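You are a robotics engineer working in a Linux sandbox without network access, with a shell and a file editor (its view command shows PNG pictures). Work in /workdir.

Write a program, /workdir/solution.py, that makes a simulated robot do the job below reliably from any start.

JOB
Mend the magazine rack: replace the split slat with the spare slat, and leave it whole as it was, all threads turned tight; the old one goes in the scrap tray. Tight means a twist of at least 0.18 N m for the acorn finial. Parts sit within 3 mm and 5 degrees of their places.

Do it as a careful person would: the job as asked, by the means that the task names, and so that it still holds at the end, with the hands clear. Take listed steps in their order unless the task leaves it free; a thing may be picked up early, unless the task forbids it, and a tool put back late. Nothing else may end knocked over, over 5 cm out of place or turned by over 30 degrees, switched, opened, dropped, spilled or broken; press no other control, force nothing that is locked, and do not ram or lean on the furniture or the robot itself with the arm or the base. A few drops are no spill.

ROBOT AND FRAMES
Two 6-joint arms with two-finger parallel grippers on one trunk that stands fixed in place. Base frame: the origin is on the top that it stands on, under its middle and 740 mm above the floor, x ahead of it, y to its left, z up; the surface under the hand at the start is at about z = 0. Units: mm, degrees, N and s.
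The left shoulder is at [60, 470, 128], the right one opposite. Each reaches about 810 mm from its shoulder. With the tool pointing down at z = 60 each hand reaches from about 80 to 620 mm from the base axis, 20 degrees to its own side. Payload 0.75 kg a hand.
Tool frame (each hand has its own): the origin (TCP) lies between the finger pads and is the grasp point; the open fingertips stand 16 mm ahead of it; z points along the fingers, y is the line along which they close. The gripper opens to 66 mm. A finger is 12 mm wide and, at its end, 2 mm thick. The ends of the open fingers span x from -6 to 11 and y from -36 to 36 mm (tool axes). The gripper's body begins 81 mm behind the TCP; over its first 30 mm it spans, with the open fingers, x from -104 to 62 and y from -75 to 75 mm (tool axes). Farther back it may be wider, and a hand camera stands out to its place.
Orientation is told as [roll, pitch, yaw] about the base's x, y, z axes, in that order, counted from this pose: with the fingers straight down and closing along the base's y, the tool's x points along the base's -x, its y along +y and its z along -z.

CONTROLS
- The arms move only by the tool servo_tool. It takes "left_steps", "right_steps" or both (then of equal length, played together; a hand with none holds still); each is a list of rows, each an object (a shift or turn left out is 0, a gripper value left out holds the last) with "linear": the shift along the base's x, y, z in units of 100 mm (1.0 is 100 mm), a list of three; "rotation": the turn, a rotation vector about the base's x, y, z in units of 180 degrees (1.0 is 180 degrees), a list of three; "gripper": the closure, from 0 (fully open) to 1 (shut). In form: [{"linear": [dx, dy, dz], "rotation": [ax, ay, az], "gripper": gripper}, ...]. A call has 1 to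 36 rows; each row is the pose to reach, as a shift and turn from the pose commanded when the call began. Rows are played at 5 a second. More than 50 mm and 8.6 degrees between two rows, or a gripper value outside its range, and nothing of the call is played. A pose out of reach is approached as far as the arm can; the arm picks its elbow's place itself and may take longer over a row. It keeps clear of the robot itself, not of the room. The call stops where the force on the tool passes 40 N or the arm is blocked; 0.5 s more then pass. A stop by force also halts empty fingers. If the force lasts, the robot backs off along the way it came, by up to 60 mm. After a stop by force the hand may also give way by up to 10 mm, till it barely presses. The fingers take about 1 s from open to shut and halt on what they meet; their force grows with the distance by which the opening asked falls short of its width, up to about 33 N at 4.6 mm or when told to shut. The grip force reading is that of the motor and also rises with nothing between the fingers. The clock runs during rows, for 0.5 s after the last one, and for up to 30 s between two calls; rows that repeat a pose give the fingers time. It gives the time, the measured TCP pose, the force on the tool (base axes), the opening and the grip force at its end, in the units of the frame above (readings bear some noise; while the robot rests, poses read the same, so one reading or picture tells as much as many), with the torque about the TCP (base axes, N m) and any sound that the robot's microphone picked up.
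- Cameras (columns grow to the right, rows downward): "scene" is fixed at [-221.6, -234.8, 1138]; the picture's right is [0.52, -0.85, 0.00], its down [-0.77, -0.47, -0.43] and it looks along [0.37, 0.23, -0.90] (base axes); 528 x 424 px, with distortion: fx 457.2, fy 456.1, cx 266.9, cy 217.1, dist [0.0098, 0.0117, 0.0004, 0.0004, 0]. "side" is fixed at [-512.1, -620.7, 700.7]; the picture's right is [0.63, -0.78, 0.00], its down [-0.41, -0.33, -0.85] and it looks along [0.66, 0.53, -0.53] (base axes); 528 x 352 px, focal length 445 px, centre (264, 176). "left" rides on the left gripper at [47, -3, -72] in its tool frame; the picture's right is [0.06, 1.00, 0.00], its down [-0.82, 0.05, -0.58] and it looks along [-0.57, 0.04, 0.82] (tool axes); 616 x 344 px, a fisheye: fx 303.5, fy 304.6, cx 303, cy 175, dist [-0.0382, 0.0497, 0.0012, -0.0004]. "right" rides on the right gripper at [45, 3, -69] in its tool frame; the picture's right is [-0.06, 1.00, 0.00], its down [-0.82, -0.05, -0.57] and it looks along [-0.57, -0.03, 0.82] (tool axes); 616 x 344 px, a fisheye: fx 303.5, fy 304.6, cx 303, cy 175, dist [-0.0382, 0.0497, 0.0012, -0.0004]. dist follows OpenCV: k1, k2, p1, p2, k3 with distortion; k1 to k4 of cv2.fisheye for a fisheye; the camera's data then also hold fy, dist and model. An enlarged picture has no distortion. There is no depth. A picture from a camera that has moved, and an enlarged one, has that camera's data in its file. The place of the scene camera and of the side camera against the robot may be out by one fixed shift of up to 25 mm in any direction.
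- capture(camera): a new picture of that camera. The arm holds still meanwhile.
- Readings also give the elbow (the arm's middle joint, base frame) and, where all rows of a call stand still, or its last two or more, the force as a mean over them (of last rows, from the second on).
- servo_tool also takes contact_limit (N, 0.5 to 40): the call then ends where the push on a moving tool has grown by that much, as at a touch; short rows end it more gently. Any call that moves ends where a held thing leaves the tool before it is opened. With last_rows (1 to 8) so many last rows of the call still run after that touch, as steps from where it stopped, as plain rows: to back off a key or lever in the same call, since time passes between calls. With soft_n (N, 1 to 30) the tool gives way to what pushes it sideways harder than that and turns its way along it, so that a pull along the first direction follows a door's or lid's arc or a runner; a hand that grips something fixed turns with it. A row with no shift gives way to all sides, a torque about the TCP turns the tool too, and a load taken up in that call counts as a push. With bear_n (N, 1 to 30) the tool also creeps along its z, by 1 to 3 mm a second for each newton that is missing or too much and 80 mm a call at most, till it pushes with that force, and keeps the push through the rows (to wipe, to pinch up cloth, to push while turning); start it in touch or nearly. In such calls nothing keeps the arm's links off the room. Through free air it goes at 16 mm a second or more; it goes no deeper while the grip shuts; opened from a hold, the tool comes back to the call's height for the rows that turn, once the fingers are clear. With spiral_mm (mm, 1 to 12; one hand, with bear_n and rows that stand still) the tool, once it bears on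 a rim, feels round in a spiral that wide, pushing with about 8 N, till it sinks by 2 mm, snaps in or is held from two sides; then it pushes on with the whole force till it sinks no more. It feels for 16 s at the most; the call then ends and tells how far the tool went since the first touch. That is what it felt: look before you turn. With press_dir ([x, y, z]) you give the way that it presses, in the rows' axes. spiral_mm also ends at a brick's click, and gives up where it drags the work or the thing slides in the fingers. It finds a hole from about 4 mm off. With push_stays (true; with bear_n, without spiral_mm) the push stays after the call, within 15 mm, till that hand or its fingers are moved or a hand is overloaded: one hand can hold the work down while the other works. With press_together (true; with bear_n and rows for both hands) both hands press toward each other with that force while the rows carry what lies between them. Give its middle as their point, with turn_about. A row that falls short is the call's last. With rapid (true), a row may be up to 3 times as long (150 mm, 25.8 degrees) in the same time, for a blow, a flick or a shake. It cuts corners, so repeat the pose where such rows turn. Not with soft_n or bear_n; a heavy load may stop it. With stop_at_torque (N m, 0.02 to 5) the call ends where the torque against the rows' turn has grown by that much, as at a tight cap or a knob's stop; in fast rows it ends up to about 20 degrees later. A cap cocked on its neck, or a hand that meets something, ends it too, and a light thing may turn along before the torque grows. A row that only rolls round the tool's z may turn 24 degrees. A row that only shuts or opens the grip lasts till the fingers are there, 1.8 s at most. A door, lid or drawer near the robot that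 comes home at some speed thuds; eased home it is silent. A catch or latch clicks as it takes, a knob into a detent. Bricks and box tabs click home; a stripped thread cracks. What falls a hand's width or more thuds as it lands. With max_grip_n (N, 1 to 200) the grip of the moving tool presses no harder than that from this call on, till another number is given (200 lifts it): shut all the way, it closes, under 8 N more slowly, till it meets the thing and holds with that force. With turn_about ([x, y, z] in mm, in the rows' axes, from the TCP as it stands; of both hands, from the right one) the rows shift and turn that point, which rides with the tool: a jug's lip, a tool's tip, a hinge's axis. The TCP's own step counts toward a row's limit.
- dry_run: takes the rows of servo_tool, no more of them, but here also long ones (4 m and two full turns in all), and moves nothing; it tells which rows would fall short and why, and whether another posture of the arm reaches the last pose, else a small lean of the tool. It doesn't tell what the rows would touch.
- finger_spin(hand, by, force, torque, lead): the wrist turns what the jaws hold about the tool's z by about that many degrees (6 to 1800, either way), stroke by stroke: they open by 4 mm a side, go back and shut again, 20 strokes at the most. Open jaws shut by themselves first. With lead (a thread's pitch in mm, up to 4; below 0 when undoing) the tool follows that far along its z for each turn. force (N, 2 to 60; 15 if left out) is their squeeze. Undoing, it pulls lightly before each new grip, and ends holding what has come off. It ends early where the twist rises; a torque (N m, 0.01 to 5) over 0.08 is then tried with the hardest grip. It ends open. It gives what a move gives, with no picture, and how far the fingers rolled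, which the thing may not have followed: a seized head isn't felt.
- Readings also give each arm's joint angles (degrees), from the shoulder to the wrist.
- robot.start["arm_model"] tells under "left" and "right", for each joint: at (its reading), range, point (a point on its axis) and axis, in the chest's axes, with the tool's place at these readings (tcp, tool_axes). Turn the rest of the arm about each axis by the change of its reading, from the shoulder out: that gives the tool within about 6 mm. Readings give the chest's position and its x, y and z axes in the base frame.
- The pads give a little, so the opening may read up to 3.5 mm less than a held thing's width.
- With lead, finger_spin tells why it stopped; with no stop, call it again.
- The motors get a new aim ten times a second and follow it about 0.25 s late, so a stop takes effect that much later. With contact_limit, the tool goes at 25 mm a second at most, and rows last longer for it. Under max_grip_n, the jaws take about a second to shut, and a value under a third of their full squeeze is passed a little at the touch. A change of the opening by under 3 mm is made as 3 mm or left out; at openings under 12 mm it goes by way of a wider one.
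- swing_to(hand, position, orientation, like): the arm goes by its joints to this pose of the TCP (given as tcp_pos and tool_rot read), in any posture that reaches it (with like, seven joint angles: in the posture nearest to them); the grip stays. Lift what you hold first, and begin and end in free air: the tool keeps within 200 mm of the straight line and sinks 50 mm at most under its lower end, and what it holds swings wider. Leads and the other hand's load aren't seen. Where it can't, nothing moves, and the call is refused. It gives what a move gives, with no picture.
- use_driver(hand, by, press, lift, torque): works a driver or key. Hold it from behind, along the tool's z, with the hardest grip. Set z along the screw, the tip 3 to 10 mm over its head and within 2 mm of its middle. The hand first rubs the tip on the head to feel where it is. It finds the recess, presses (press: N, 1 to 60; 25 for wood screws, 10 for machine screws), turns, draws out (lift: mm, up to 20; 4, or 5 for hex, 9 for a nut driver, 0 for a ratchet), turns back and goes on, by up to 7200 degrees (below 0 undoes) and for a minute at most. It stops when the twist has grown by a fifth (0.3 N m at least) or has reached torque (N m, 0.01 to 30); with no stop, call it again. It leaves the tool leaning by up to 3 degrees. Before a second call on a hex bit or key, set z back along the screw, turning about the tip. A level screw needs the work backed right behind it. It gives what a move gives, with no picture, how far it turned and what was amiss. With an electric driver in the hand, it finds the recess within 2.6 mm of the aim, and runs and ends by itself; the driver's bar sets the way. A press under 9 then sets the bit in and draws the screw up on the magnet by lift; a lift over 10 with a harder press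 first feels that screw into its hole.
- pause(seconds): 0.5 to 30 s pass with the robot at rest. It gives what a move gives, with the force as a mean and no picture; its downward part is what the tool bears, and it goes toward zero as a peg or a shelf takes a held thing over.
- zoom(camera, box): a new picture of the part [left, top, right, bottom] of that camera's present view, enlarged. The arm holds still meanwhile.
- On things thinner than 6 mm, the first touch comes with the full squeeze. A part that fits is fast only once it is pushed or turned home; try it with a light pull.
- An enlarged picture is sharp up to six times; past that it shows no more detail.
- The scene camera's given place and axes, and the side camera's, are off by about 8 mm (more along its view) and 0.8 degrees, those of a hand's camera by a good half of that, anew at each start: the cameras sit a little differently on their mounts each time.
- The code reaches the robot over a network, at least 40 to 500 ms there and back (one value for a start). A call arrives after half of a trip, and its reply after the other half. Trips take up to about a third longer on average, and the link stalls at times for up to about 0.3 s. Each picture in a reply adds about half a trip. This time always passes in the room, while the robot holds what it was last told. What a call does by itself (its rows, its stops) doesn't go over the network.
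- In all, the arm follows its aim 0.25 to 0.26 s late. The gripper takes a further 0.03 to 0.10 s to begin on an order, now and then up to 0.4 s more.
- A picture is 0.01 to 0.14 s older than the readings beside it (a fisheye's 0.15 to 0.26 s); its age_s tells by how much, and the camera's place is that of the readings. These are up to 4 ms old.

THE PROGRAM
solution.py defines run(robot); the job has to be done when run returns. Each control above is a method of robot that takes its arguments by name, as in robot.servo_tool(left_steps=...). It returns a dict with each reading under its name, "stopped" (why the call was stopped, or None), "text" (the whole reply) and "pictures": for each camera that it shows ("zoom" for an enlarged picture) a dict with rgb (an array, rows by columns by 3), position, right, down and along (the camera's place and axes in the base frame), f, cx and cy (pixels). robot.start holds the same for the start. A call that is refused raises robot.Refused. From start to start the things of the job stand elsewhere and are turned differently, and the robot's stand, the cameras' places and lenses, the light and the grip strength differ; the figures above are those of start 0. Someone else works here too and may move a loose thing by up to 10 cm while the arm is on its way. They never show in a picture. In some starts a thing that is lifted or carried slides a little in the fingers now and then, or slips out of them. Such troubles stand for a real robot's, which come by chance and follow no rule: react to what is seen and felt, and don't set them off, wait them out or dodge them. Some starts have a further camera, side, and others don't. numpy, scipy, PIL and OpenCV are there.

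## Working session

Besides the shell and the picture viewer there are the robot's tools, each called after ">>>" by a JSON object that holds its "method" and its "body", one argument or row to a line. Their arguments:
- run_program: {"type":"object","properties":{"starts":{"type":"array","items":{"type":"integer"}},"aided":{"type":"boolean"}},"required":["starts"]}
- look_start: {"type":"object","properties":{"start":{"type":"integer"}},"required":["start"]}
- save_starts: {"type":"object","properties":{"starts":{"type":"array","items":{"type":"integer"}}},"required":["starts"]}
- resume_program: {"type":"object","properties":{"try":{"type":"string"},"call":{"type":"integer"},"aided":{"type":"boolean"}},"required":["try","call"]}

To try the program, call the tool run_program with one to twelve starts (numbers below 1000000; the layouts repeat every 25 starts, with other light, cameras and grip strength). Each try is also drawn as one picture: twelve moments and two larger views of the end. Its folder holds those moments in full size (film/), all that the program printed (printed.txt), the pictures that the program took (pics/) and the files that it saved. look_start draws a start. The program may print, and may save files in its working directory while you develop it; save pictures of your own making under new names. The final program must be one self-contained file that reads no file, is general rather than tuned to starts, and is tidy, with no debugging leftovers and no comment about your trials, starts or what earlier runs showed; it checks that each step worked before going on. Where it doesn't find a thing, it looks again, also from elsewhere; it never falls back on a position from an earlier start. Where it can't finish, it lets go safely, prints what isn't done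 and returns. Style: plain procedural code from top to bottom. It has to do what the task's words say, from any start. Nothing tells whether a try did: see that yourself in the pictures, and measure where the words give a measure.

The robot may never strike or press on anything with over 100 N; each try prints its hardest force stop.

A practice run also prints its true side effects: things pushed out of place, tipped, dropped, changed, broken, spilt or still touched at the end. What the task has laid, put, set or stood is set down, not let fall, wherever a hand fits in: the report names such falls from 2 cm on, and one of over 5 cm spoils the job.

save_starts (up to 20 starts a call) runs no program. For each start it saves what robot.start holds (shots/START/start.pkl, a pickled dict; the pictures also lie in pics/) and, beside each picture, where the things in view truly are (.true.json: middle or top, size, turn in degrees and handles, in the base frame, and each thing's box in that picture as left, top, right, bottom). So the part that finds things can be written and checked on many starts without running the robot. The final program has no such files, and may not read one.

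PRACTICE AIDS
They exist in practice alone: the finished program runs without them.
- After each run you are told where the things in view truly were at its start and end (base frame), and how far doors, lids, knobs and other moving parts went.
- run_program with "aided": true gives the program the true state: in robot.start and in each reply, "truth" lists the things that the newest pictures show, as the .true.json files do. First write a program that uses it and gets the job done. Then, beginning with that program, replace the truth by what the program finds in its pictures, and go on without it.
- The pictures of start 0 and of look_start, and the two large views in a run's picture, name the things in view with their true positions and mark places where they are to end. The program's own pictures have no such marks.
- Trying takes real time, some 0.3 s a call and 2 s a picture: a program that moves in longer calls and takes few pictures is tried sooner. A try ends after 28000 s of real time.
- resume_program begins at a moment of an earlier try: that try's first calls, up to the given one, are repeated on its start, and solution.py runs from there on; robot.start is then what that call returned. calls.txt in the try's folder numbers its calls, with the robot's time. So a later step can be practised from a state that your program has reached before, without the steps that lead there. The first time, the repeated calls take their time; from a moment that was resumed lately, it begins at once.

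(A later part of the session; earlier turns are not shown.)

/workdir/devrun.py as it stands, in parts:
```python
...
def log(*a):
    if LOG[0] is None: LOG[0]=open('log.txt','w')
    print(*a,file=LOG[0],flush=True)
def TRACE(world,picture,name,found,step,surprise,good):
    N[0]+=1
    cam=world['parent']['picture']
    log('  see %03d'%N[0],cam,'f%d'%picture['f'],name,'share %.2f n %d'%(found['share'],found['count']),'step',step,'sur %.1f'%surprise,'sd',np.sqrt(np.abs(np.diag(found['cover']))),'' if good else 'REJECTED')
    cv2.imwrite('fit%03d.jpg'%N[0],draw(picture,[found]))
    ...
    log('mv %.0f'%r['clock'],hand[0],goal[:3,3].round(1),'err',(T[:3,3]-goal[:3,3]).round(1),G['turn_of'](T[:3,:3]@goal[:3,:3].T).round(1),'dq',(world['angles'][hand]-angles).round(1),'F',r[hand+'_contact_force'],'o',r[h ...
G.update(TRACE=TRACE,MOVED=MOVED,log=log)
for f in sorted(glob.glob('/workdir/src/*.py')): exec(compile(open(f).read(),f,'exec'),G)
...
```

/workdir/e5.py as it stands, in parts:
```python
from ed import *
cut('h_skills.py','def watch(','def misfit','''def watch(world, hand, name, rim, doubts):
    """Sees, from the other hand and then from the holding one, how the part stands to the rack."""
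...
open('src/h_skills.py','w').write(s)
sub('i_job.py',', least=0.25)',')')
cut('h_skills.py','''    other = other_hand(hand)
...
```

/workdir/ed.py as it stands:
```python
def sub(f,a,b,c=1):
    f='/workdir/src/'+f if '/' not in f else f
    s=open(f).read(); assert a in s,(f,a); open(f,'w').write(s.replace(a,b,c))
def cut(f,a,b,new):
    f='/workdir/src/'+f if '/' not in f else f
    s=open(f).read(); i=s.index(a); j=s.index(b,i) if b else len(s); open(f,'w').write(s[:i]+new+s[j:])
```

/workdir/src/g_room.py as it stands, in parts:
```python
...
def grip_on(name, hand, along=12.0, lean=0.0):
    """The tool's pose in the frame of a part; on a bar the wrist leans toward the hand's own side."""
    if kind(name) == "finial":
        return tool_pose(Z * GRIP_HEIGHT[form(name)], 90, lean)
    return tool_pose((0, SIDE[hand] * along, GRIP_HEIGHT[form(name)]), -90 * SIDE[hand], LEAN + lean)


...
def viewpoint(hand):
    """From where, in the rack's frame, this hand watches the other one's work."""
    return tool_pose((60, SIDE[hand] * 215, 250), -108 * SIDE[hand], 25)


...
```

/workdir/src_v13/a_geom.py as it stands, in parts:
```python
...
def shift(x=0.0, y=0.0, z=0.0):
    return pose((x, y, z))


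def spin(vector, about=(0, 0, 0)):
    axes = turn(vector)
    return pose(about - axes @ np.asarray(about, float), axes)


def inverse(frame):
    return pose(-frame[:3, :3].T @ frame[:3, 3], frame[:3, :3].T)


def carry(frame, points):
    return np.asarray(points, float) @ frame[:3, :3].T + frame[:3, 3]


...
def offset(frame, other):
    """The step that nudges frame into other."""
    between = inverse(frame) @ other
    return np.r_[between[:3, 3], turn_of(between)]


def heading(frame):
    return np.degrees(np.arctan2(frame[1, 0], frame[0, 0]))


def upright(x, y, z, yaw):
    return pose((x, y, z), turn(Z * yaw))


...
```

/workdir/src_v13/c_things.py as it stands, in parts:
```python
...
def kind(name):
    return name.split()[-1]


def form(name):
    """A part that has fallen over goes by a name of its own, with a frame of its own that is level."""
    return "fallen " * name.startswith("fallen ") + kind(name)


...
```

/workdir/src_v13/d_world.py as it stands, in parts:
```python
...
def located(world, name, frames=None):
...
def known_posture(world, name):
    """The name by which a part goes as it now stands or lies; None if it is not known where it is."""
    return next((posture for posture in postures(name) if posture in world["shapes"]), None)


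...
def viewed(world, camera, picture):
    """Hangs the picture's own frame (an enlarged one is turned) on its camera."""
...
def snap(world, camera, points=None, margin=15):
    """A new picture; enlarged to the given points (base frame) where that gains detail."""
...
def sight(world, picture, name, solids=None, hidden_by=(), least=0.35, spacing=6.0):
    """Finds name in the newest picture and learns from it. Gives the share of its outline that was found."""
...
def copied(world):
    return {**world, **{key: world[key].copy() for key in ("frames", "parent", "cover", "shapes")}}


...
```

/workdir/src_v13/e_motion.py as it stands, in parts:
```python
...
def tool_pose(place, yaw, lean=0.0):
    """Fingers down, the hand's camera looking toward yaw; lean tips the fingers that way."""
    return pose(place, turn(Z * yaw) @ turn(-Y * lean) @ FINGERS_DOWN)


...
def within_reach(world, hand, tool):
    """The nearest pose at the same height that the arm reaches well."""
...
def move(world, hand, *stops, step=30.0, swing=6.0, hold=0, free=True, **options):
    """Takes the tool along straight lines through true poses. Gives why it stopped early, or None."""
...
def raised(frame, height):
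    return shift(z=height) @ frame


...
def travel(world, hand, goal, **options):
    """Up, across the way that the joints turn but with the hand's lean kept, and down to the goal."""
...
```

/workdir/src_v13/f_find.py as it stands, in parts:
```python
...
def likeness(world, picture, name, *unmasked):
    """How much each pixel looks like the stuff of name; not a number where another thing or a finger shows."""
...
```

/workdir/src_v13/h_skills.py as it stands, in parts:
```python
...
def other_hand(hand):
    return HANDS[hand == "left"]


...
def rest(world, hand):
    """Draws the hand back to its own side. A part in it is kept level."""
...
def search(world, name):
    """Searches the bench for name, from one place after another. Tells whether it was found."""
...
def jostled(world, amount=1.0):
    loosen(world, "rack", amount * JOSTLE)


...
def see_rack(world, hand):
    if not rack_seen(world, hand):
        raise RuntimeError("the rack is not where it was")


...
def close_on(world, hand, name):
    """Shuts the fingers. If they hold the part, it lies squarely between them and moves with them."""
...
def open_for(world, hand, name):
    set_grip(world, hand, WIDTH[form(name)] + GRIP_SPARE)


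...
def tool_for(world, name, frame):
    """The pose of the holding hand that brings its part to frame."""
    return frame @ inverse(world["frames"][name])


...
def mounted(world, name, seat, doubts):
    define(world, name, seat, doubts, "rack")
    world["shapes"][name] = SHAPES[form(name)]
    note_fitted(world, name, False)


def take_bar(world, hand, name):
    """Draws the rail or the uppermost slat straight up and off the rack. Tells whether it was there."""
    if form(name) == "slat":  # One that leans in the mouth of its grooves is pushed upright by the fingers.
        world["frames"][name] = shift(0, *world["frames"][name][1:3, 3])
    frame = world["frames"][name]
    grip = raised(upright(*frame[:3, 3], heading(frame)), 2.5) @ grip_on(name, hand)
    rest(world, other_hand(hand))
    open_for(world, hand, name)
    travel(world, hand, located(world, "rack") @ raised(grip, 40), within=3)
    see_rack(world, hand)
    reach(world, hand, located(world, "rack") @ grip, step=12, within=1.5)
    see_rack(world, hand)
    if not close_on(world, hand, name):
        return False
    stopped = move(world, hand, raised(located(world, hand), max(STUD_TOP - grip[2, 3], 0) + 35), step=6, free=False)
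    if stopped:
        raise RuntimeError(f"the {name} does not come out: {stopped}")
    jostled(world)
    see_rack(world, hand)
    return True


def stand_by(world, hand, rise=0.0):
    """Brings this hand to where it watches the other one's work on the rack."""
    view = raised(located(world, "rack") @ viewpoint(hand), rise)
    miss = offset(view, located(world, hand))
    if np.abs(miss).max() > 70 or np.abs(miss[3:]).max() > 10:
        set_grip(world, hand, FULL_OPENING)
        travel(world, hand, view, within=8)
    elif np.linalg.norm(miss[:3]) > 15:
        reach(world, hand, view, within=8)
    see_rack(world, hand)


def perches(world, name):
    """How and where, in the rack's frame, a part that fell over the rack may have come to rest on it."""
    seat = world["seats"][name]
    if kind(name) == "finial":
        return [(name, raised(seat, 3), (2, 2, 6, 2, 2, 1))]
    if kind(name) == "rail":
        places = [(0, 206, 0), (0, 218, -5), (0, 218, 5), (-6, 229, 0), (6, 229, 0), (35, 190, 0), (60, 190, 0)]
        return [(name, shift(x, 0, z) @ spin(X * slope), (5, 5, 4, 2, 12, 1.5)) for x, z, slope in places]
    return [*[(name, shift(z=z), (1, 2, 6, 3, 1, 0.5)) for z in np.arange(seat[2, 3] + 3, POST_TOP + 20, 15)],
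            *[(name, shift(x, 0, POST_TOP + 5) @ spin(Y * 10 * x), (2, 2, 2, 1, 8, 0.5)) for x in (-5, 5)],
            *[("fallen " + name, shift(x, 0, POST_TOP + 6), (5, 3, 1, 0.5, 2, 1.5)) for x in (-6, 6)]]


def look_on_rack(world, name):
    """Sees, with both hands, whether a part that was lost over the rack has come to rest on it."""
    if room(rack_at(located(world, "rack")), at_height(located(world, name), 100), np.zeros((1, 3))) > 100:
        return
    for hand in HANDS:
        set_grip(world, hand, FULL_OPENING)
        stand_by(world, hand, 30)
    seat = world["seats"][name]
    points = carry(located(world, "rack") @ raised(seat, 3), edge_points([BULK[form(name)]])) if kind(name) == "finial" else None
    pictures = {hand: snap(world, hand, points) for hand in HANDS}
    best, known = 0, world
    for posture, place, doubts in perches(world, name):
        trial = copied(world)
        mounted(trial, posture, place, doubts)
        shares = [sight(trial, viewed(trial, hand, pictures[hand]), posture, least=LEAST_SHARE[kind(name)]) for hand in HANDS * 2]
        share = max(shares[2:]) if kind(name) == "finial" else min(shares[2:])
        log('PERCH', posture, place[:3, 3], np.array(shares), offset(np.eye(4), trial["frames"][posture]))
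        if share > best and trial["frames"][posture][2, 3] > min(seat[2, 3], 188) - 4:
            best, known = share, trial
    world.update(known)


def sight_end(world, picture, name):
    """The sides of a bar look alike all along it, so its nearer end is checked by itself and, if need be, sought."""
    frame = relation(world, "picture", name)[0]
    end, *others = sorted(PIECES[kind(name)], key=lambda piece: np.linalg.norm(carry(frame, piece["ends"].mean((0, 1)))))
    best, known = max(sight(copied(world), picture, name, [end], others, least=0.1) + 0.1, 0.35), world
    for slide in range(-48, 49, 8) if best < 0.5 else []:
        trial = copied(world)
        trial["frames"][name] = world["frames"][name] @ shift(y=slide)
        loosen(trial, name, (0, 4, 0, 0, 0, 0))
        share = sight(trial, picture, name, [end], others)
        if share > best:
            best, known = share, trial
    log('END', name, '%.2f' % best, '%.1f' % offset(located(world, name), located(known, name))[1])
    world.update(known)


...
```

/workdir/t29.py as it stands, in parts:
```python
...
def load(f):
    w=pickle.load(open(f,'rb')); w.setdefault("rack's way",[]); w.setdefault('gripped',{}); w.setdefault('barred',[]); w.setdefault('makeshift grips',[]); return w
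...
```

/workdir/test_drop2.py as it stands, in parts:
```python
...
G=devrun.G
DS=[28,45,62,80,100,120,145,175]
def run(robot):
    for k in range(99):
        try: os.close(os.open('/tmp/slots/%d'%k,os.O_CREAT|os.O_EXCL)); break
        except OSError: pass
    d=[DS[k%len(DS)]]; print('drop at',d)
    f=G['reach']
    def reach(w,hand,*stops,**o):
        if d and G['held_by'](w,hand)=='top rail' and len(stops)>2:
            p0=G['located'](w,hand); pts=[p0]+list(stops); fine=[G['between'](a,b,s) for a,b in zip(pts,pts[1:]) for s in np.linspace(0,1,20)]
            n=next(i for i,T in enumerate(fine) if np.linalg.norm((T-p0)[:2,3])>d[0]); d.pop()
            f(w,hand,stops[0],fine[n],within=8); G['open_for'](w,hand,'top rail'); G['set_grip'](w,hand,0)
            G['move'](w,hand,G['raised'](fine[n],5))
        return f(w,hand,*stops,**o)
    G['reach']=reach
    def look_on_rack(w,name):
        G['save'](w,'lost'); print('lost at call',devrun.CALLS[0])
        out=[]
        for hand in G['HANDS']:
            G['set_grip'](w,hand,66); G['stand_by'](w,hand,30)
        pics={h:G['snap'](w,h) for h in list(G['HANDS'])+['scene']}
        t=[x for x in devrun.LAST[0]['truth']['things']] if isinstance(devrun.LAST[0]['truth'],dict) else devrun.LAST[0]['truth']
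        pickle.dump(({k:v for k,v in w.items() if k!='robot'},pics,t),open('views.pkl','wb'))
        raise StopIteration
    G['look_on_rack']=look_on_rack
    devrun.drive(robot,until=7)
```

>>> {"method": "run_program", "body": {
  "starts": [202,205,207,208,209,214,215,222],
  "aided": true
}}

```text
start 202: the program ran to its end; ended at 451 s after 244 calls; force stops 0; side effects: wr frame was pushed out of place; picture: runs/047_start202/film.png
truly, at the start (base frame, mm): ash slat middle [78.0, -50.0, 56.0], turned -90.0 degrees; ash slat middle [78.0, -50.0, 81.0], turned -90.0 degrees; spare slat middle [140.0, -295.0, 12.0], turned 5.0 degrees; ash slat middle [78.0, -50.0, 131.0], turned -90.0 degrees; ash slat middle [78.0, -50.0, 156.0], turned -90.0 degrees; ash slat middle [78.0, -50.0, 181.0], turned -90.0 degrees; top rail middle [78.0, -50.0, 204.0], turned -90.0 degrees; acorn finial middle [78.0, 86.0, 231.0], turned -90.0 degrees; acorn finial middle [78.0, -186.0, 231.0], turned -90.0 degrees; split slat middle [78.0, -50.0, 106.0], turned -90.0 degrees; scrap top [130.0, 260.0, 4.0], turned -90.0 degrees; leaflet middle [469.0, -336.0, 133.0], turned -91.0 degrees; magazine rack middle [141.0, -50.0, 125.0], turned -90.0 degrees; carpenter pencil middle [539.0, 457.0, 4.0], turned -84.0 degrees; scrap tray middle [130.0, 260.0, 18.0], turned -90.0 degrees
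truly, at the end (base frame, mm): ash slat middle [196.0, -17.0, 56.0], turned -90.0 degrees; ash slat middle [196.0, -17.0, 81.0], turned -90.0 degrees; spare slat middle [140.0, -295.0, 12.0], turned 5.0 degrees; ash slat middle [196.0, -17.0, 131.0], turned -90.0 degrees; ash slat middle [196.0, -17.0, 156.0], turned -90.0 degrees; ash slat middle [196.0, -17.0, 181.0], turned -90.0 degrees; top rail middle [274.0, 15.0, 123.0], turned -90.0 degrees; acorn finial middle [398.0, 260.0, 19.0], turned 150.0 degrees; acorn finial middle [320.0, -268.0, 19.0], turned -162.0 degrees; split slat middle [196.0, -17.0, 106.0], turned -90.0 degrees; scrap top [130.0, 260.0, 4.0], turned -90.0 degrees; magazine rack middle [259.0, -18.0, 125.0], turned -90.0 degrees; leaflet middle [469.0, -336.0, 133.0], turned -91.0 degrees; scrap tray middle [130.0, 260.0, 18.0], turned -90.0 degrees
drop at [80]
Trying to take off the top rail: the top rail slipped out of the fingers
lost at call 234
until 5 call 244

start 205: the program ran to its end; ended at 542 s after 271 calls; force stops 0; side effects: wr frame was pushed out of place; picture: runs/047_start205/film.png
truly, at the start (base frame, mm): ash slat middle [128.0, -100.0, 56.0], turned -90.0 degrees; ash slat middle [128.0, -100.0, 81.0], turned -90.0 degrees; spare slat middle [261.0, -442.0, 12.0], turned 71.0 degrees; ash slat middle [128.0, -100.0, 131.0], turned -90.0 degrees; ash slat middle [128.0, -100.0, 156.0], turned -90.0 degrees; ash slat middle [128.0, -100.0, 181.0], turned -90.0 degrees; top rail middle [128.0, -100.0, 204.0], turned -90.0 degrees; acorn finial middle [128.0, 36.0, 231.0], turned -90.0 degrees; acorn finial middle [128.0, -236.0, 231.0], turned -90.0 degrees; split slat middle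 [128.0, -100.0, 106.0], turned -90.0 degrees; scrap top [180.0, 210.0, 4.0], turned -90.0 degrees; magazine rack middle [191.0, -100.0, 125.0], turned -90.0 degrees; leaflet middle [484.0, -344.0, 133.0], turned -82.0 degrees
truly, at the end (base frame, mm): ash slat middle [193.0, -18.0, 56.0], turned -93.0 degrees; ash slat middle [193.0, -18.0, 81.0], turned -93.0 degrees; spare slat middle [261.0, -442.0, 12.0], turned 71.0 degrees; ash slat middle [193.0, -18.0, 131.0], turned -93.0 degrees; ash slat middle [193.0, -18.0, 156.0], turned -93.0 degrees; ash slat middle [193.0, -18.0, 181.0], turned -93.0 degrees; top rail middle [267.0, 32.0, 131.0], turned -104.0 degrees; acorn finial middle [407.0, 257.0, 19.0], turned 146.0 degrees; acorn finial middle [256.0, -281.0, 19.0], turned 4.0 degrees; split slat middle [193.0, -18.0, 106.0], turned -93.0 degrees; scrap top [180.0, 210.0, 4.0], turned -90.0 degrees; magazine rack middle [256.0, -21.0, 125.0], turned -93.0 degrees; scrap tray middle [180.0, 210.0, 18.0], turned -90.0 degrees; leaflet middle [484.0, -344.0, 133.0], turned -82.0 degrees
drop at [120]
Trying to take off the top rail: the top rail slipped out of the fingers
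lost at call 261
until 5 call 271

start 207: the program ran to its end; ended at 462 s after 245 calls; force stops 0; side effects: wr frame was pushed out of place; picture: runs/047_start207/film.png
truly, at the start (base frame, mm): ash slat middle [128.0, -50.0, 56.0], turned -90.0 degrees; ash slat middle [128.0, -50.0, 81.0], turned -90.0 degrees; spare slat middle [192.0, -315.0, 12.0], turned 172.0 degrees; ash slat middle [128.0, -50.0, 131.0], turned -90.0 degrees; ash slat middle [128.0, -50.0, 156.0], turned -90.0 degrees; ash slat middle [128.0, -50.0, 181.0], turned -90.0 degrees; top rail middle [128.0, -50.0, 204.0], turned -90.0 degrees; acorn finial middle [128.0, 86.0, 231.0], turned -90.0 degrees; acorn finial middle [128.0, -186.0, 231.0], turned -90.0 degrees; split slat middle [128.0, -50.0, 106.0], turned -90.0 degrees; scrap top [180.0, 260.0, 4.0], turned -90.0 degrees; leaflet middle [496.0, -335.0, 133.0], turned -79.0 degrees; magazine rack middle [191.0, -50.0, 125.0], turned -90.0 degrees; scrap tray middle [180.0, 260.0, 18.0], turned -90.0 degrees
truly, at the end (base frame, mm): ash slat middle [197.0, -19.0, 56.0], turned -93.0 degrees; ash slat middle [197.0, -19.0, 81.0], turned -93.0 degrees; spare slat middle [192.0, -315.0, 12.0], turned 172.0 degrees; ash slat middle [197.0, -19.0, 131.0], turned -93.0 degrees; ash slat middle [197.0, -19.0, 156.0], turned -93.0 degrees; ash slat middle [197.0, -19.0, 181.0], turned -93.0 degrees; top rail middle [239.0, 1.0, 190.0], turned -93.0 degrees; acorn finial middle [400.0, 262.0, 19.0], turned 145.0 degrees; acorn finial middle [322.0, -265.0, 19.0], turned -78.0 degrees; split slat middle [197.0, -19.0, 106.0], turned -93.0 degrees; scrap top [180.0, 260.0, 4.0], turned -90.0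 degrees; magazine rack middle [260.0, -23.0, 125.0], turned -93.0 degrees; scrap tray middle [180.0, 260.0, 18.0], turned -90.0 degrees; leaflet middle [496.0, -335.0, 133.0], turned -79.0 degrees
drop at [45]
Trying to take off the top rail: the top rail slipped out of the fingers
lost at call 235
until 5 call 245

start 208: the program ran to its end; ended at 476 s after 251 calls; force stops 0; side effects: wr frame was pushed out of place; picture: runs/047_start208/film.png
truly, at the start (base frame, mm): ash slat middle [128.0, -50.0, 56.0], turned -90.0 degrees; ash slat middle [128.0, -50.0, 81.0], turned -90.0 degrees; spare slat middle [248.0, -274.0, 12.0], turned 168.0 degrees; ash slat middle [128.0, -50.0, 131.0], turned -90.0 degrees; ash slat middle [128.0, -50.0, 156.0], turned -90.0 degrees; ash slat middle [128.0, -50.0, 181.0], turned -90.0 degrees; top rail middle [128.0, -50.0, 204.0], turned -90.0 degrees; acorn finial middle [128.0, 86.0, 231.0], turned -90.0 degrees; acorn finial middle [128.0, -186.0, 231.0], turned -90.0 degrees; split slat middle [128.0, -50.0, 106.0], turned -90.0 degrees; scrap top [180.0, 260.0, 4.0], turned -90.0 degrees; magazine rack middle [191.0, -50.0, 125.0], turned -90.0 degrees; leaflet middle [520.0, -453.0, 133.0], turned -89.0 degrees; scrap tray middle [180.0, 260.0, 18.0], turned -90.0 degrees
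truly, at the end (base frame, mm): ash slat middle [204.0, -23.0, 56.0], turned -91.0 degrees; ash slat middle [204.0, -23.0, 81.0], turned -91.0 degrees; spare slat middle [248.0, -274.0, 12.0], turned 168.0 degrees; ash slat middle [204.0, -23.0, 131.0], turned -91.0 degrees; ash slat middle [204.0, -23.0, 156.0], turned -91.0 degrees; ash slat middle [204.0, -23.0, 181.0], turned -91.0 degrees; top rail middle [383.0, 47.0, 8.0], turned -81.0 degrees; acorn finial middle [407.0, 255.0, 19.0], turned 149.0 degrees; acorn finial middle [356.0, -354.0, 19.0], turned 107.0 degrees; split slat middle [204.0, -23.0, 106.0], turned -91.0 degrees; scrap top [180.0, 260.0, 4.0], turned -90.0 degrees; magazine rack middle [267.0, -25.0, 125.0], turned -91.0 degrees; scrap tray middle [180.0, 260.0, 18.0], turned -90.0 degrees; leaflet middle [520.0, -453.0, 133.0], turned -89.0 degrees
drop at [145]
Trying to take off the top rail: the top rail slipped out of the fingers
lost at call 241
until 5 call 251

start 209: the program ran to its end; ended at 552 s after 252 calls; force stops 0; side effects: wr frame was pushed out of place; picture: runs/047_start209/film.png
truly, at the start (base frame, mm): ash slat middle [128.0, -100.0, 56.0], turned -90.0 degrees; ash slat middle [128.0, -100.0, 81.0], turned -90.0 degrees; spare slat middle [323.0, -295.0, 12.0], turned -86.0 degrees; ash slat middle [128.0, -100.0, 131.0], turned -90.0 degrees; ash slat middle [128.0, -100.0, 156.0], turned -90.0 degrees; ash slat middle [128.0, -100.0, 181.0], turned -90.0 degrees; top rail middle [128.0, -100.0, 204.0], turned -90.0 degrees; acorn finial middle [128.0, 36.0, 231.0], turned -90.0 degrees; acorn finial middle [128.0, -236.0, 231.0], turned -90.0 degrees; split slat middle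 [128.0, -100.0, 106.0], turned -90.0 degrees; scrap top [180.0, 210.0, 4.0], turned -90.0 degrees; leaflet middle [492.0, -476.0, 133.0], turned -100.0 degrees; magazine rack middle [191.0, -100.0, 125.0], turned -90.0 degrees
truly, at the end (base frame, mm): ash slat middle [198.0, -28.0, 56.0], turned -90.0 degrees; ash slat middle [198.0, -28.0, 81.0], turned -90.0 degrees; spare slat middle [348.0, -360.0, 12.0], turned -91.0 degrees; ash slat middle [198.0, -28.0, 131.0], turned -90.0 degrees; ash slat middle [198.0, -28.0, 156.0], turned -90.0 degrees; ash slat middle [198.0, -29.0, 181.0], turned -90.0 degrees; top rail middle [231.0, -15.0, 196.0], turned -88.0 degrees; acorn finial middle [412.0, 250.0, 19.0], turned 146.0 degrees; acorn finial middle [439.0, -197.0, 19.0], turned 103.0 degrees; split slat middle [198.0, -28.0, 106.0], turned -90.0 degrees; scrap top [180.0, 210.0, 4.0], turned -90.0 degrees; magazine rack middle [261.0, -28.0, 125.0], turned -90.0 degrees; scrap tray middle [180.0, 210.0, 18.0], turned -90.0 degrees; leaflet middle [492.0, -476.0, 133.0], turned -100.0 degrees
drop at [28]
Trying to take off the top rail: the top rail slipped out of the fingers
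lost at call 242
until 5 call 252

start 214: the program ran to its end; ended at 431 s after 248 calls; force stops 0; side effects: wr frame was pushed out of place; picture: runs/047_start214/film.png
truly, at the start (base frame, mm): ash slat middle [78.0, -50.0, 56.0], turned -90.0 degrees; ash slat middle [78.0, -50.0, 81.0], turned -90.0 degrees; spare slat middle [110.0, -304.0, 12.0], turned 13.0 degrees; ash slat middle [78.0, -50.0, 131.0], turned -90.0 degrees; ash slat middle [78.0, -50.0, 156.0], turned -90.0 degrees; ash slat middle [78.0, -50.0, 181.0], turned -90.0 degrees; top rail middle [78.0, -50.0, 204.0], turned -90.0 degrees; acorn finial middle [78.0, 86.0, 231.0], turned -90.0 degrees; acorn finial middle [78.0, -186.0, 231.0], turned -90.0 degrees; split slat middle [78.0, -50.0, 106.0], turned -90.0 degrees; scrap top [130.0, 260.0, 4.0], turned -90.0 degrees; leaflet middle [450.0, -406.0, 133.0], turned -100.0 degrees; carpenter pencil middle [539.0, 457.0, 4.0], turned -84.0 degrees; magazine rack middle [141.0, -50.0, 125.0], turned -90.0 degrees; scrap tray middle [130.0, 260.0, 18.0], turned -90.0 degrees
truly, at the end (base frame, mm): ash slat middle [199.0, -16.0, 56.0], turned -90.0 degrees; ash slat middle [199.0, -16.0, 81.0], turned -90.0 degrees; spare slat middle [110.0, -304.0, 12.0], turned 13.0 degrees; ash slat middle [199.0, -15.0, 131.0], turned -90.0 degrees; ash slat middle [199.0, -16.0, 156.0], turned -90.0 degrees; ash slat middle [199.0, -16.0, 181.0], turned -90.0 degrees; top rail middle [359.0, 56.0, 8.0], turned -91.0 degrees; acorn finial middle [397.0, 264.0, 19.0], turned 149.0 degrees; acorn finial middle [307.0, -265.0, 19.0], turned 9.0 degrees; split slat middle [199.0, -16.0, 106.0], turned -90.0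 degrees; scrap top [130.0, 260.0, 4.0], turned -90.0 degrees; magazine rack middle [262.0, -15.0, 125.0], turned -90.0 degrees; scrap tray middle [130.0, 260.0, 18.0], turned -90.0 degrees; leaflet middle [450.0, -406.0, 133.0], turned -100.0 degrees
drop at [175]
Trying to take off the top rail: the top rail slipped out of the fingers
lost at call 238
until 5 call 248

start 215: the program ran to its end; ended at 452 s after 248 calls; force stops 0; side effects: wr frame was pushed out of place; picture: runs/047_start215/film.png
truly, at the start (base frame, mm): ash slat middle [128.0, -100.0, 56.0], turned -90.0 degrees; ash slat middle [128.0, -100.0, 81.0], turned -90.0 degrees; spare slat middle [176.0, -330.0, 12.0], turned 179.0 degrees; ash slat middle [128.0, -100.0, 131.0], turned -90.0 degrees; ash slat middle [128.0, -100.0, 156.0], turned -90.0 degrees; ash slat middle [128.0, -100.0, 181.0], turned -90.0 degrees; top rail middle [128.0, -100.0, 204.0], turned -90.0 degrees; acorn finial middle [128.0, 36.0, 231.0], turned -90.0 degrees; acorn finial middle [128.0, -236.0, 231.0], turned -90.0 degrees; split slat middle [128.0, -100.0, 106.0], turned -90.0 degrees; scrap top [180.0, 210.0, 4.0], turned -90.0 degrees; magazine rack middle [191.0, -100.0, 125.0], turned -90.0 degrees; leaflet middle [474.0, -434.0, 133.0], turned -87.0 degrees
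truly, at the end (base frame, mm): ash slat middle [199.0, -21.0, 56.0], turned -90.0 degrees; ash slat middle [199.0, -21.0, 81.0], turned -90.0 degrees; spare slat middle [176.0, -330.0, 12.0], turned 179.0 degrees; ash slat middle [199.0, -21.0, 131.0], turned -90.0 degrees; ash slat middle [199.0, -21.0, 156.0], turned -90.0 degrees; ash slat middle [199.0, -21.0, 181.0], turned -90.0 degrees; top rail middle [259.0, 6.0, 121.0], turned -90.0 degrees; acorn finial middle [397.0, 259.0, 19.0], turned 147.0 degrees; acorn finial middle [307.0, -267.0, 19.0], turned -75.0 degrees; split slat middle [199.0, -21.0, 106.0], turned -90.0 degrees; scrap top [180.0, 210.0, 4.0], turned -90.0 degrees; magazine rack middle [262.0, -21.0, 125.0], turned -90.0 degrees; scrap tray middle [180.0, 210.0, 18.0], turned -90.0 degrees; leaflet middle [474.0, -434.0, 133.0], turned -87.0 degrees
drop at [62]
Trying to take off the top rail: the top rail slipped out of the fingers
lost at call 238
until 5 call 248

start 222: the program ran to its end; ended at 442 s after 243 calls; force stops 0; side effects: wr frame was pushed out of place; picture: runs/047_start222/film.png
truly, at the start (base frame, mm): ash slat middle [128.0, -100.0, 56.0], turned -90.0 degrees; ash slat middle [128.0, -100.0, 81.0], turned -90.0 degrees; spare slat middle [153.0, -323.0, 12.0], turned -175.0 degrees; ash slat middle [128.0, -100.0, 131.0], turned -90.0 degrees; ash slat middle [128.0, -100.0, 156.0], turned -90.0 degrees; ash slat middle [128.0, -100.0, 181.0], turned -90.0 degrees; top rail middle [128.0, -100.0, 204.0], turned -90.0 degrees; acorn finial middle [128.0, 36.0, 231.0], turned -90.0 degrees; acorn finial middle [128.0, -236.0, 231.0], turned -90.0 degrees; split slat middle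 [128.0, -100.0, 106.0], turned -90.0 degrees; scrap top [180.0, 210.0, 4.0], turned -90.0 degrees; leaflet middle [520.0, -496.0, 133.0], turned -86.0 degrees; magazine rack middle [191.0, -100.0, 125.0], turned -90.0 degrees
truly, at the end (base frame, mm): ash slat middle [195.0, -29.0, 56.0], turned -89.0 degrees; ash slat middle [195.0, -29.0, 81.0], turned -89.0 degrees; spare slat middle [153.0, -323.0, 12.0], turned -175.0 degrees; ash slat middle [195.0, -29.0, 131.0], turned -89.0 degrees; ash slat middle [195.0, -29.0, 156.0], turned -89.0 degrees; ash slat middle [195.0, -29.0, 181.0], turned -89.0 degrees; top rail middle [235.0, 0.0, 122.0], turned -92.0 degrees; acorn finial middle [402.0, 258.0, 19.0], turned 147.0 degrees; acorn finial middle [405.0, -231.0, 19.0], turned -70.0 degrees; split slat middle [195.0, -29.0, 106.0], turned -89.0 degrees; scrap top [180.0, 210.0, 4.0], turned -90.0 degrees; scrap tray middle [180.0, 210.0, 18.0], turned -90.0 degrees; magazine rack middle [258.0, -28.0, 125.0], turned -89.0 degrees; leaflet middle [520.0, -496.0, 133.0], turned -86.0 degrees
drop at [100]
Trying to take off the top rail: the top rail slipped out of the fingers
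lost at call 233
until 5 call 243
```

```bash
cd /workdir && cp final_v3.py solution.py && python3 - <<'EOF'
import pickle,cv2,numpy as np
rows=[]
for s in (209,207,215,205,222,214):
    w,p,t=pickle.load(open(f'/workdir/runs/047_start{s}/views.pkl','rb'))
    print(s,[{k:v for k,v in x.items() if k in('centre','yaw','tilt','size')} for x in t if x['name']=='top rail'])
    rows.append(np.hstack([p['left']['rgb'],p['right']['rgb']])[...,::-1])
im=np.vstack([np.hstack([cv2.resize(r,None,fx=.62,fy=.62,interpolation=cv2.INTER_AREA) for r in rows[i:i+2]]) for i in (0,2,4)])
cv2.imwrite('/workdir/v/m.png',im)
EOF
```

```text
209 [{'centre': [231.0, -15.0, 196.0], 'size': [312.0, 32.0, 16.0], 'yaw': -88.0, 'tilt': 31}]
207 [{'centre': [239.0, 1.0, 190.0], 'size': [312.0, 32.0, 16.0], 'yaw': -93.0, 'tilt': 0}]
215 [{'centre': [259.0, 6.0, 121.0], 'size': [312.0, 32.0, 16.0], 'yaw': -90.0, 'tilt': 34}]
205 [{'centre': [267.0, 32.0, 131.0], 'size': [312.0, 32.0, 16.0], 'yaw': -104.0, 'tilt': 39}]
222 [{'centre': [235.0, 0.0, 122.0], 'size': [312.0, 32.0, 16.0], 'yaw': -92.0, 'tilt': 146}]
214 [{'centre': [359.0, 56.0, 8.0], 'size': [312.0, 32.0, 16.0], 'yaw': -91.0, 'tilt': 0}]
```

View /workdir/v/m.png

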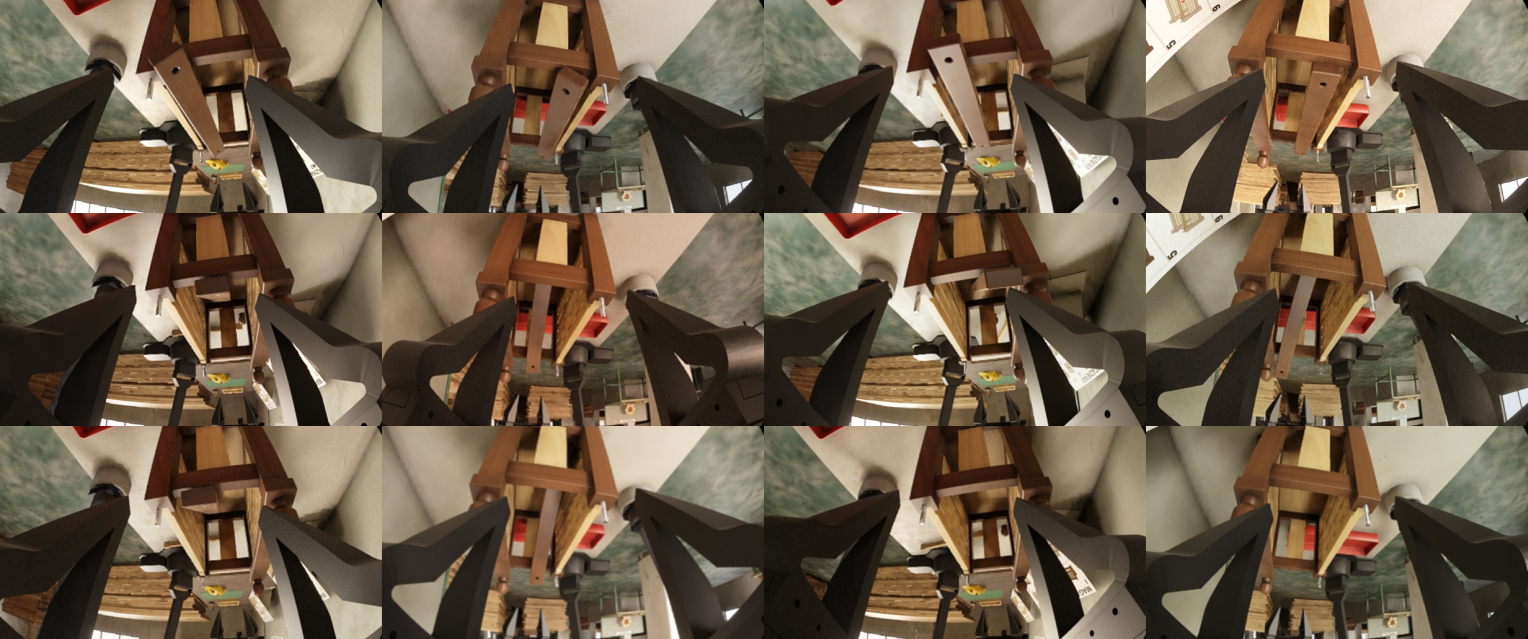

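```bash
cd /workdir && cat > t44.py <<'EOF'
from t29 import *
G['log']=lambda *a: None; G['TRACE']=lambda *a: None
def perches2():
    places = [(0, 206, 0), (0, 218, -5), (0, 218, 5), (-6, 229, 0), (6, 229, 0)]
    out=[(shift(x, 0, z) @ spin(X * slope), (5, 5, 4, 2, 12, 1.5)) for x, z, slope in places]
    for x in (35,53,71,89):
        for yaw in (-9,0,9):
            out.append((upright(x,12,190,yaw),(6,9,2,1,12,3)))
            out.append((upright(x,32,124,yaw)@spin(X*35),(6,9,5,2,5,3)))
    return out
for s in sys.argv[1:]:
    w,p,t=pickle.load(open(f'/workdir/runs/047_start{s}/views.pkl','rb'))
    x=[x for x in t if x['name']=='top rail'][0]; r=[x for x in t if x['name']=='ash slat'][0]
    R=upright(*r['centre'][:2],0,r['yaw']+90)
    print(s,'truth',carry(inverse(R),np.array(x['centre'])).round(),x['yaw']-r['yaw'],x['tilt'])
    res=[];t0=time.time()
    for place,doubts in perches2():
        trial=copied(w); mounted(trial,'top rail',place,doubts)
        sh=[sight(trial,viewed(trial,h,p[h]),'top rail',least=0.3) for h in ('right','left')*2]
        res.append((sh[2]+sh[3],np.round(sh,2),offset(np.eye(4),place).round(),offset(np.eye(4),trial['frames']['top rail']).round()))
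    for r in sorted(res,key=lambda r:-r[0])[:4]: print('   ',*r[1:])
    print('    %.0fs'%(time.time()-t0))
EOF
(python3 t44.py 209 207 215 208 > /tmp/a0.txt 2>&1 &) ; python3 t44.py 202 222 205 214; sleep 3; cat /tmp/a0.txt
```

```text
202 truth [ 78.  32. 123.] 0.0 35
    [0.5  0.34 0.51 0.35] [ 89.  32. 124.  35.   0.   0.] [ 78.  33. 123.  35.  -1.  -0.]
    [0.49 0.33 0.5  0.35] [ 71.  32. 124.  35.  -3.  -9.] [ 78.  32. 123.  35.  -2.  -1.]
    [0.5  0.34 0.5  0.34] [ 71.  32. 124.  35.   0.   0.] [ 78.  33. 123.  35.  -1.  -0.]
    [0.52 0.3  0.5  0.31] [ 71.  32. 124.  35.   3.   9.] [ 78.  32. 123.  35.   1.   1.]
    16s
222 truth [ 41.  28. 122.] -3.0 146
    [0.45 0.33 0.46 0.32] [ 89.  12. 190.   0.   0.   0.] [ 79.   7. 190.  -1.  -1.   1.]
    [0.45 0.32 0.45 0.32] [ 71.  12. 190.   0.   0.   0.] [ 79.   7. 190.  -1.  -1.   1.]
    [0.42 0.37 0.38 0.37] [ 53.  32. 124.  35.  -3.  -9.] [ 41.  28. 122.  34.  -1.  -3.]
    [0.36 0.34 0.36 0.35] [ 53.  32. 124.  35.   0.   0.] [ 42.  28. 122.  34.   2.  -1.]
    16s
205 truth [ 71.  54. 131.] -11.0 39
    [0.35 0.39 0.33 0.39] [ 35.  12. 190.   0.   0.   0.] [ 26.  11. 191.   0.  -8.  -0.]
    [0.   0.56 0.   0.56] [ 89.  32. 124.  35.   0.   0.] [ 91.  29. 123.  35.  -0.  -1.]
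    [0.43 0.   0.44 0.  ] [ 71.  32. 124.  35.  -3.  -9.] [ 69.  33. 122.  35.   4.  -7.]
    [0.43 0.   0.44 0.  ] [ 71.  32. 124.  35.   0.   0.] [ 69.  33. 123.  35.   5.  -7.]
    17s
214 truth [160.  72.   8.] -1.0 0
    [0.36 0.   0.36 0.31] [ 35.  12. 190.   0.   0.   0.] [ 26.  10. 191.   1.   3.  -0.]
    [0.35 0.   0.43 0.  ] [ 35.  32. 124.  35.   3.   9.] [ 38.  35. 125.  35.   2.  10.]
    [0.33 0.   0.33 0.  ] [ 53.  32. 124.  35.   3.   9.] [ 39.  32. 126.  35.   2.  10.]
    [0.   0.33 0.   0.33] [ 53.  12. 190.   0.   0.  -9.] [ 47.  11. 190.   1.  12. -10.]
    18s
209 truth [ 33.  13. 196.] 2.0 31
    [0.   0.61 0.32 0.66] [ 35.  12. 190.   0.   0.   9.] [ 32.   8. 189.  -1.  18.   2.]
    [0.46 0.52 0.36 0.56] [ 35.  12. 190.   0.   0.   0.] [ 32.  11. 189.  -0.  14.   2.]
    [0.   0.37 0.   0.44] [ 71.  12. 190.   0.   0.   0.] [ 66.  11. 190.   2.   1.   1.]
    [0.   0.37 0.   0.44] [ 53.  12. 190.   0.   0.   0.] [ 66.  12. 190.   2.   1.   1.]
    16s
207 truth [ 41.  22. 190.] 0.0 0
    [0.43 0.38 0.44 0.38] [ 35.  12. 190.   0.   0.   0.] [ 40.  21. 190.   0.  -2.   1.]
    [0.   0.43 0.   0.43] [ 71.  12. 190.   0.   0.   0.] [ 71.   9. 190.   0.  -1.   1.]
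    [0.42 0.   0.42 0.  ] [ 53.  12. 190.   0.   0.   0.] [ 41.  18. 191.  -0.   6.   1.]
    [0.35 0.   0.34 0.  ] [ 89.  12. 190.   0.   0.   0.] [ 96.  10. 190.   0.  -1.  -1.]
    17s
215 truth [ 60.  27. 121.] 0.0 34
    [0.44 0.38 0.5  0.39] [ 53.  32. 124.  35.   0.   0.] [ 60.  26. 121.  34.   1.   0.]
    [0.47 0.38 0.44 0.39] [ 71.  32. 124.  35.   0.   0.] [ 60.  27. 121.  34.   0.   0.]
    [0.43 0.38 0.44 0.38] [ 53.  32. 124.  35.  -3.  -9.] [ 60.  27. 121.  34.   0.  -0.]
    [0.55 0.   0.55 0.  ] [ 89.  12. 190.   0.   0.   0.] [ 92.   9. 190.   0.   1.   1.]
    16s
208 truth [178.  73.   8.] 10.0 180
    [0.37 0.34 0.36 0.34] [ 35.  12. 190.   0.   0.   0.] [ 26.   9. 190.   0.  -5.   0.]
    [0.34 0.   0.34 0.  ] [ 35.  32. 124.  35.   3.   9.] [ 40.  34. 124.  35.   3.  10.]
    [0.   0.32 0.   0.33] [ 35.  12. 190.   0.   0.  -9.] [ 47.  10. 190.   0.   3. -10.]
    [0.   0.33 0.   0.33] [ 53.  12. 190.   0.   0.  -9.] [ 49.  11. 190.   1.  12. -10.]
    18s
```

```bash
cd /workdir && cat > t45.py <<'EOF'
from t29 import *
G['log']=lambda *a: None; G['TRACE']=lambda *a: None
rows=[]
for s in (209,207,215,205,222,214):
    w,p,t=pickle.load(open(f'/workdir/runs/047_start{s}/views.pkl','rb'))
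    ims=[]
    for h in ('right',):
        viewed(w,h,p[h]); L=likeness(w,p[h],'top rail','rack')
        ims+= [p[h]['rgb'][:,150:470,::-1], cv2.cvtColor((np.nan_to_num(L,nan=.3)*255).astype(np.uint8),cv2.COLOR_GRAY2BGR)[:,150:470]]
    rows.append(np.hstack(ims)[:250])
cv2.imwrite('/workdir/v/m.png',np.vstack([np.hstack(rows[i:i+2]) for i in (0,2,4)]))
EOF
python3 t45.py
```

```text
(no output)
```

View /workdir/v/m.png

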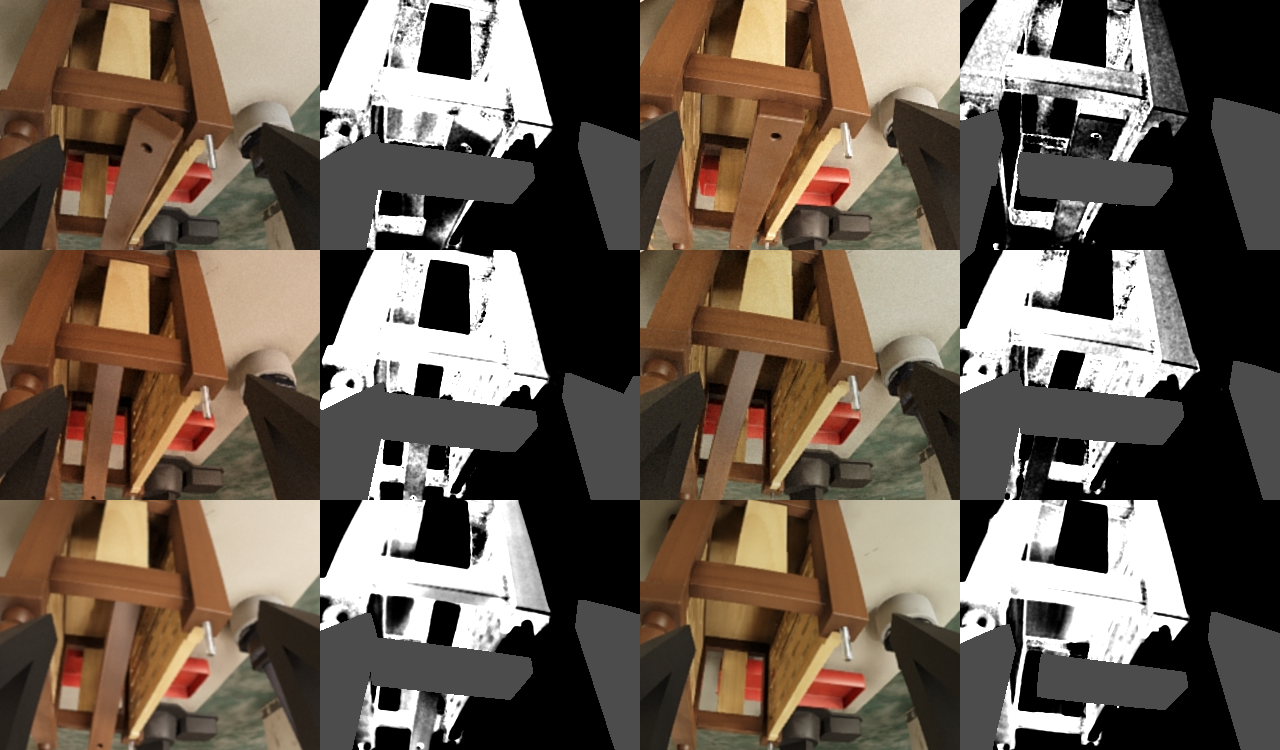

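```bash
cd /workdir && python3 - <<'EOF'
import sys; sys.path.insert(0,'/workdir')
from ed import *
sub('h_skills.py','(-6, 229, 0), (6, 229, 0), (35, 190, 0), (60, 190, 0)]','(-6, 229, 0), (6, 229, 0)]')
sub('h_skills.py','''        if share > best and trial["frames"][posture][2, 3] > min(seat[2, 3], 188) - 4:''','''        if share > best and trial["frames"][posture][2, 3] > seat[2, 3] - 4:''')
sub('h_skills.py','''def sight_end(world''','''def look_in_rack(world, name):
    """Sees how the rail lies on the rack's crossbars, or has tipped into the rack over one of them."""
    places = [upright(x, y, z, yaw) @ spin(X * slope) for x in range(35, 90, 18) for yaw in (-9, 0, 9)
              for y, z, slope in ((10, 190, 0), (35, 125, 35), (-35, 125, -35))]
    shares = np.zeros(len(places))
    views = [(hand, tool_pose((75, SIDE[hand] * 80, 300), -170 * SIDE[hand])) for hand in HANDS]
    for round_, (hand, view) in enumerate(views + [(hand, raised(viewpoint(hand), 30)) for hand in HANDS]):
        rest(world, other_hand(hand))
        travel(world, hand, within_reach(world, hand, located(world, "rack") @ view), within=8)
        see_rack(world, hand)
        picture = snap(world, hand)
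        DUMP(world, picture)
        for k, place in enumerate(places):
            trial = copied(world)
            mounted(trial, name, place, np.array([6, 12, 4, 2, 8, 3]) / (1 + round_))
            shares[k] += sight(trial, picture, name, least=0.25) / 4
            places[k] = trial["frames"][name]
    for k in np.argsort(-shares)[:4]: log('INRACK', '%.2f' % shares[k], offset(np.eye(4), places[k]))
    if shares.max() < 0.3:
        raise RuntimeError(f"the {name} was not found")
    mounted(world, name, places[shares.argmax()], (1, 4, 1, 1, 3, 0.5))


def sight_end(world''')
cut('h_skills.py','def take_bar(','def stand_by(','''def take_bar(world, hand, name):
    """Draws the rail or the uppermost slat straight up and off the rack. Tells whether it was there."""
    if form(name) == "slat":  # One that leans in the mouth of its grooves is pushed upright by the fingers.
        world["frames"][name] = shift(0, *world["frames"][name][1:3, 3])
    frame = world["frames"][name]
    level, slope = upright(*frame[:3, 3], heading(frame)), np.degrees(np.arcsin(frame[2, 1]))
    if abs(slope) < 20:
        grip = raised(level, 2.5) @ grip_on(name, hand)
    else:  # A rail that has tipped into the rack is taken by its upper end, and levelled on the way out.
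        grip = level @ spin(X * slope) @ grip_on(name, hand, 90, 20)
    rest(world, other_hand(hand))
    open_for(world, hand, name)
    travel(world, hand, located(world, "rack") @ raised(grip, 40), within=3)
    see_rack(world, hand)
    reach(world, hand, located(world, "rack") @ grip, step=12, within=1.5)
    see_rack(world, hand)
    if not close_on(world, hand, name):
        return False
    stops = [raised(located(world, hand), max(STUD_TOP - grip[2, 3], 0) + 35)]
    if abs(slope) >= 20:
        stops.append(tool_for(world, name, located(world, "rack") @ shift(DEPTH / 2, SIDE[hand] * 50, 265)))
    stopped = move(world, hand, *stops, step=6, swing=3, free=False)
    if stopped:
        raise RuntimeError(f"the {name} does not come out: {stopped}")
    jostled(world)
    see_rack(world, hand)
    return True


''')
sub('i_job.py','''        look_on_rack(world, name)
    posture = known_posture(world, name)
    if posture and world["parent"][posture] == "rack":
''','''        look_on_rack(world, name)
        if kind(name) == "rail" and not known_posture(world, name) and not search(world, name):
            look_in_rack(world, name)
            hand = "right" if world["frames"][name][2, 1] < -0.3 else "left"
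    posture = known_posture(world, name)
    if posture and world["parent"][posture] == "rack":
''')
sub('/workdir/devrun.py',"G.update(TRACE=TRACE,","""def DUMP(world,picture):
    with open('dump.pkl','ab') as o: pickle.dump(({k:v for k,v in world.items() if k!='robot'},picture),o)
G.update(DUMP=DUMP,TRACE=TRACE,""")
s=open('/workdir/test_drop2.py').read()
i=s.index("    def look_on_rack"); j=s.index("    devrun.drive")
s=s[:i]+s[j:].replace('until=7','until=6')
s=s.replace('DS=[28,45,62,80,100,120,145,175]','DS=[28,45,55,70,85,100,115,130]')
open('/workdir/test_drop2.py','w').write(s)
EOF
grep -n "DUMP\|log(" build.py; rm -rf /tmp/slots/*; cp test_drop2.py solution.py
```

```text
(no output)
```

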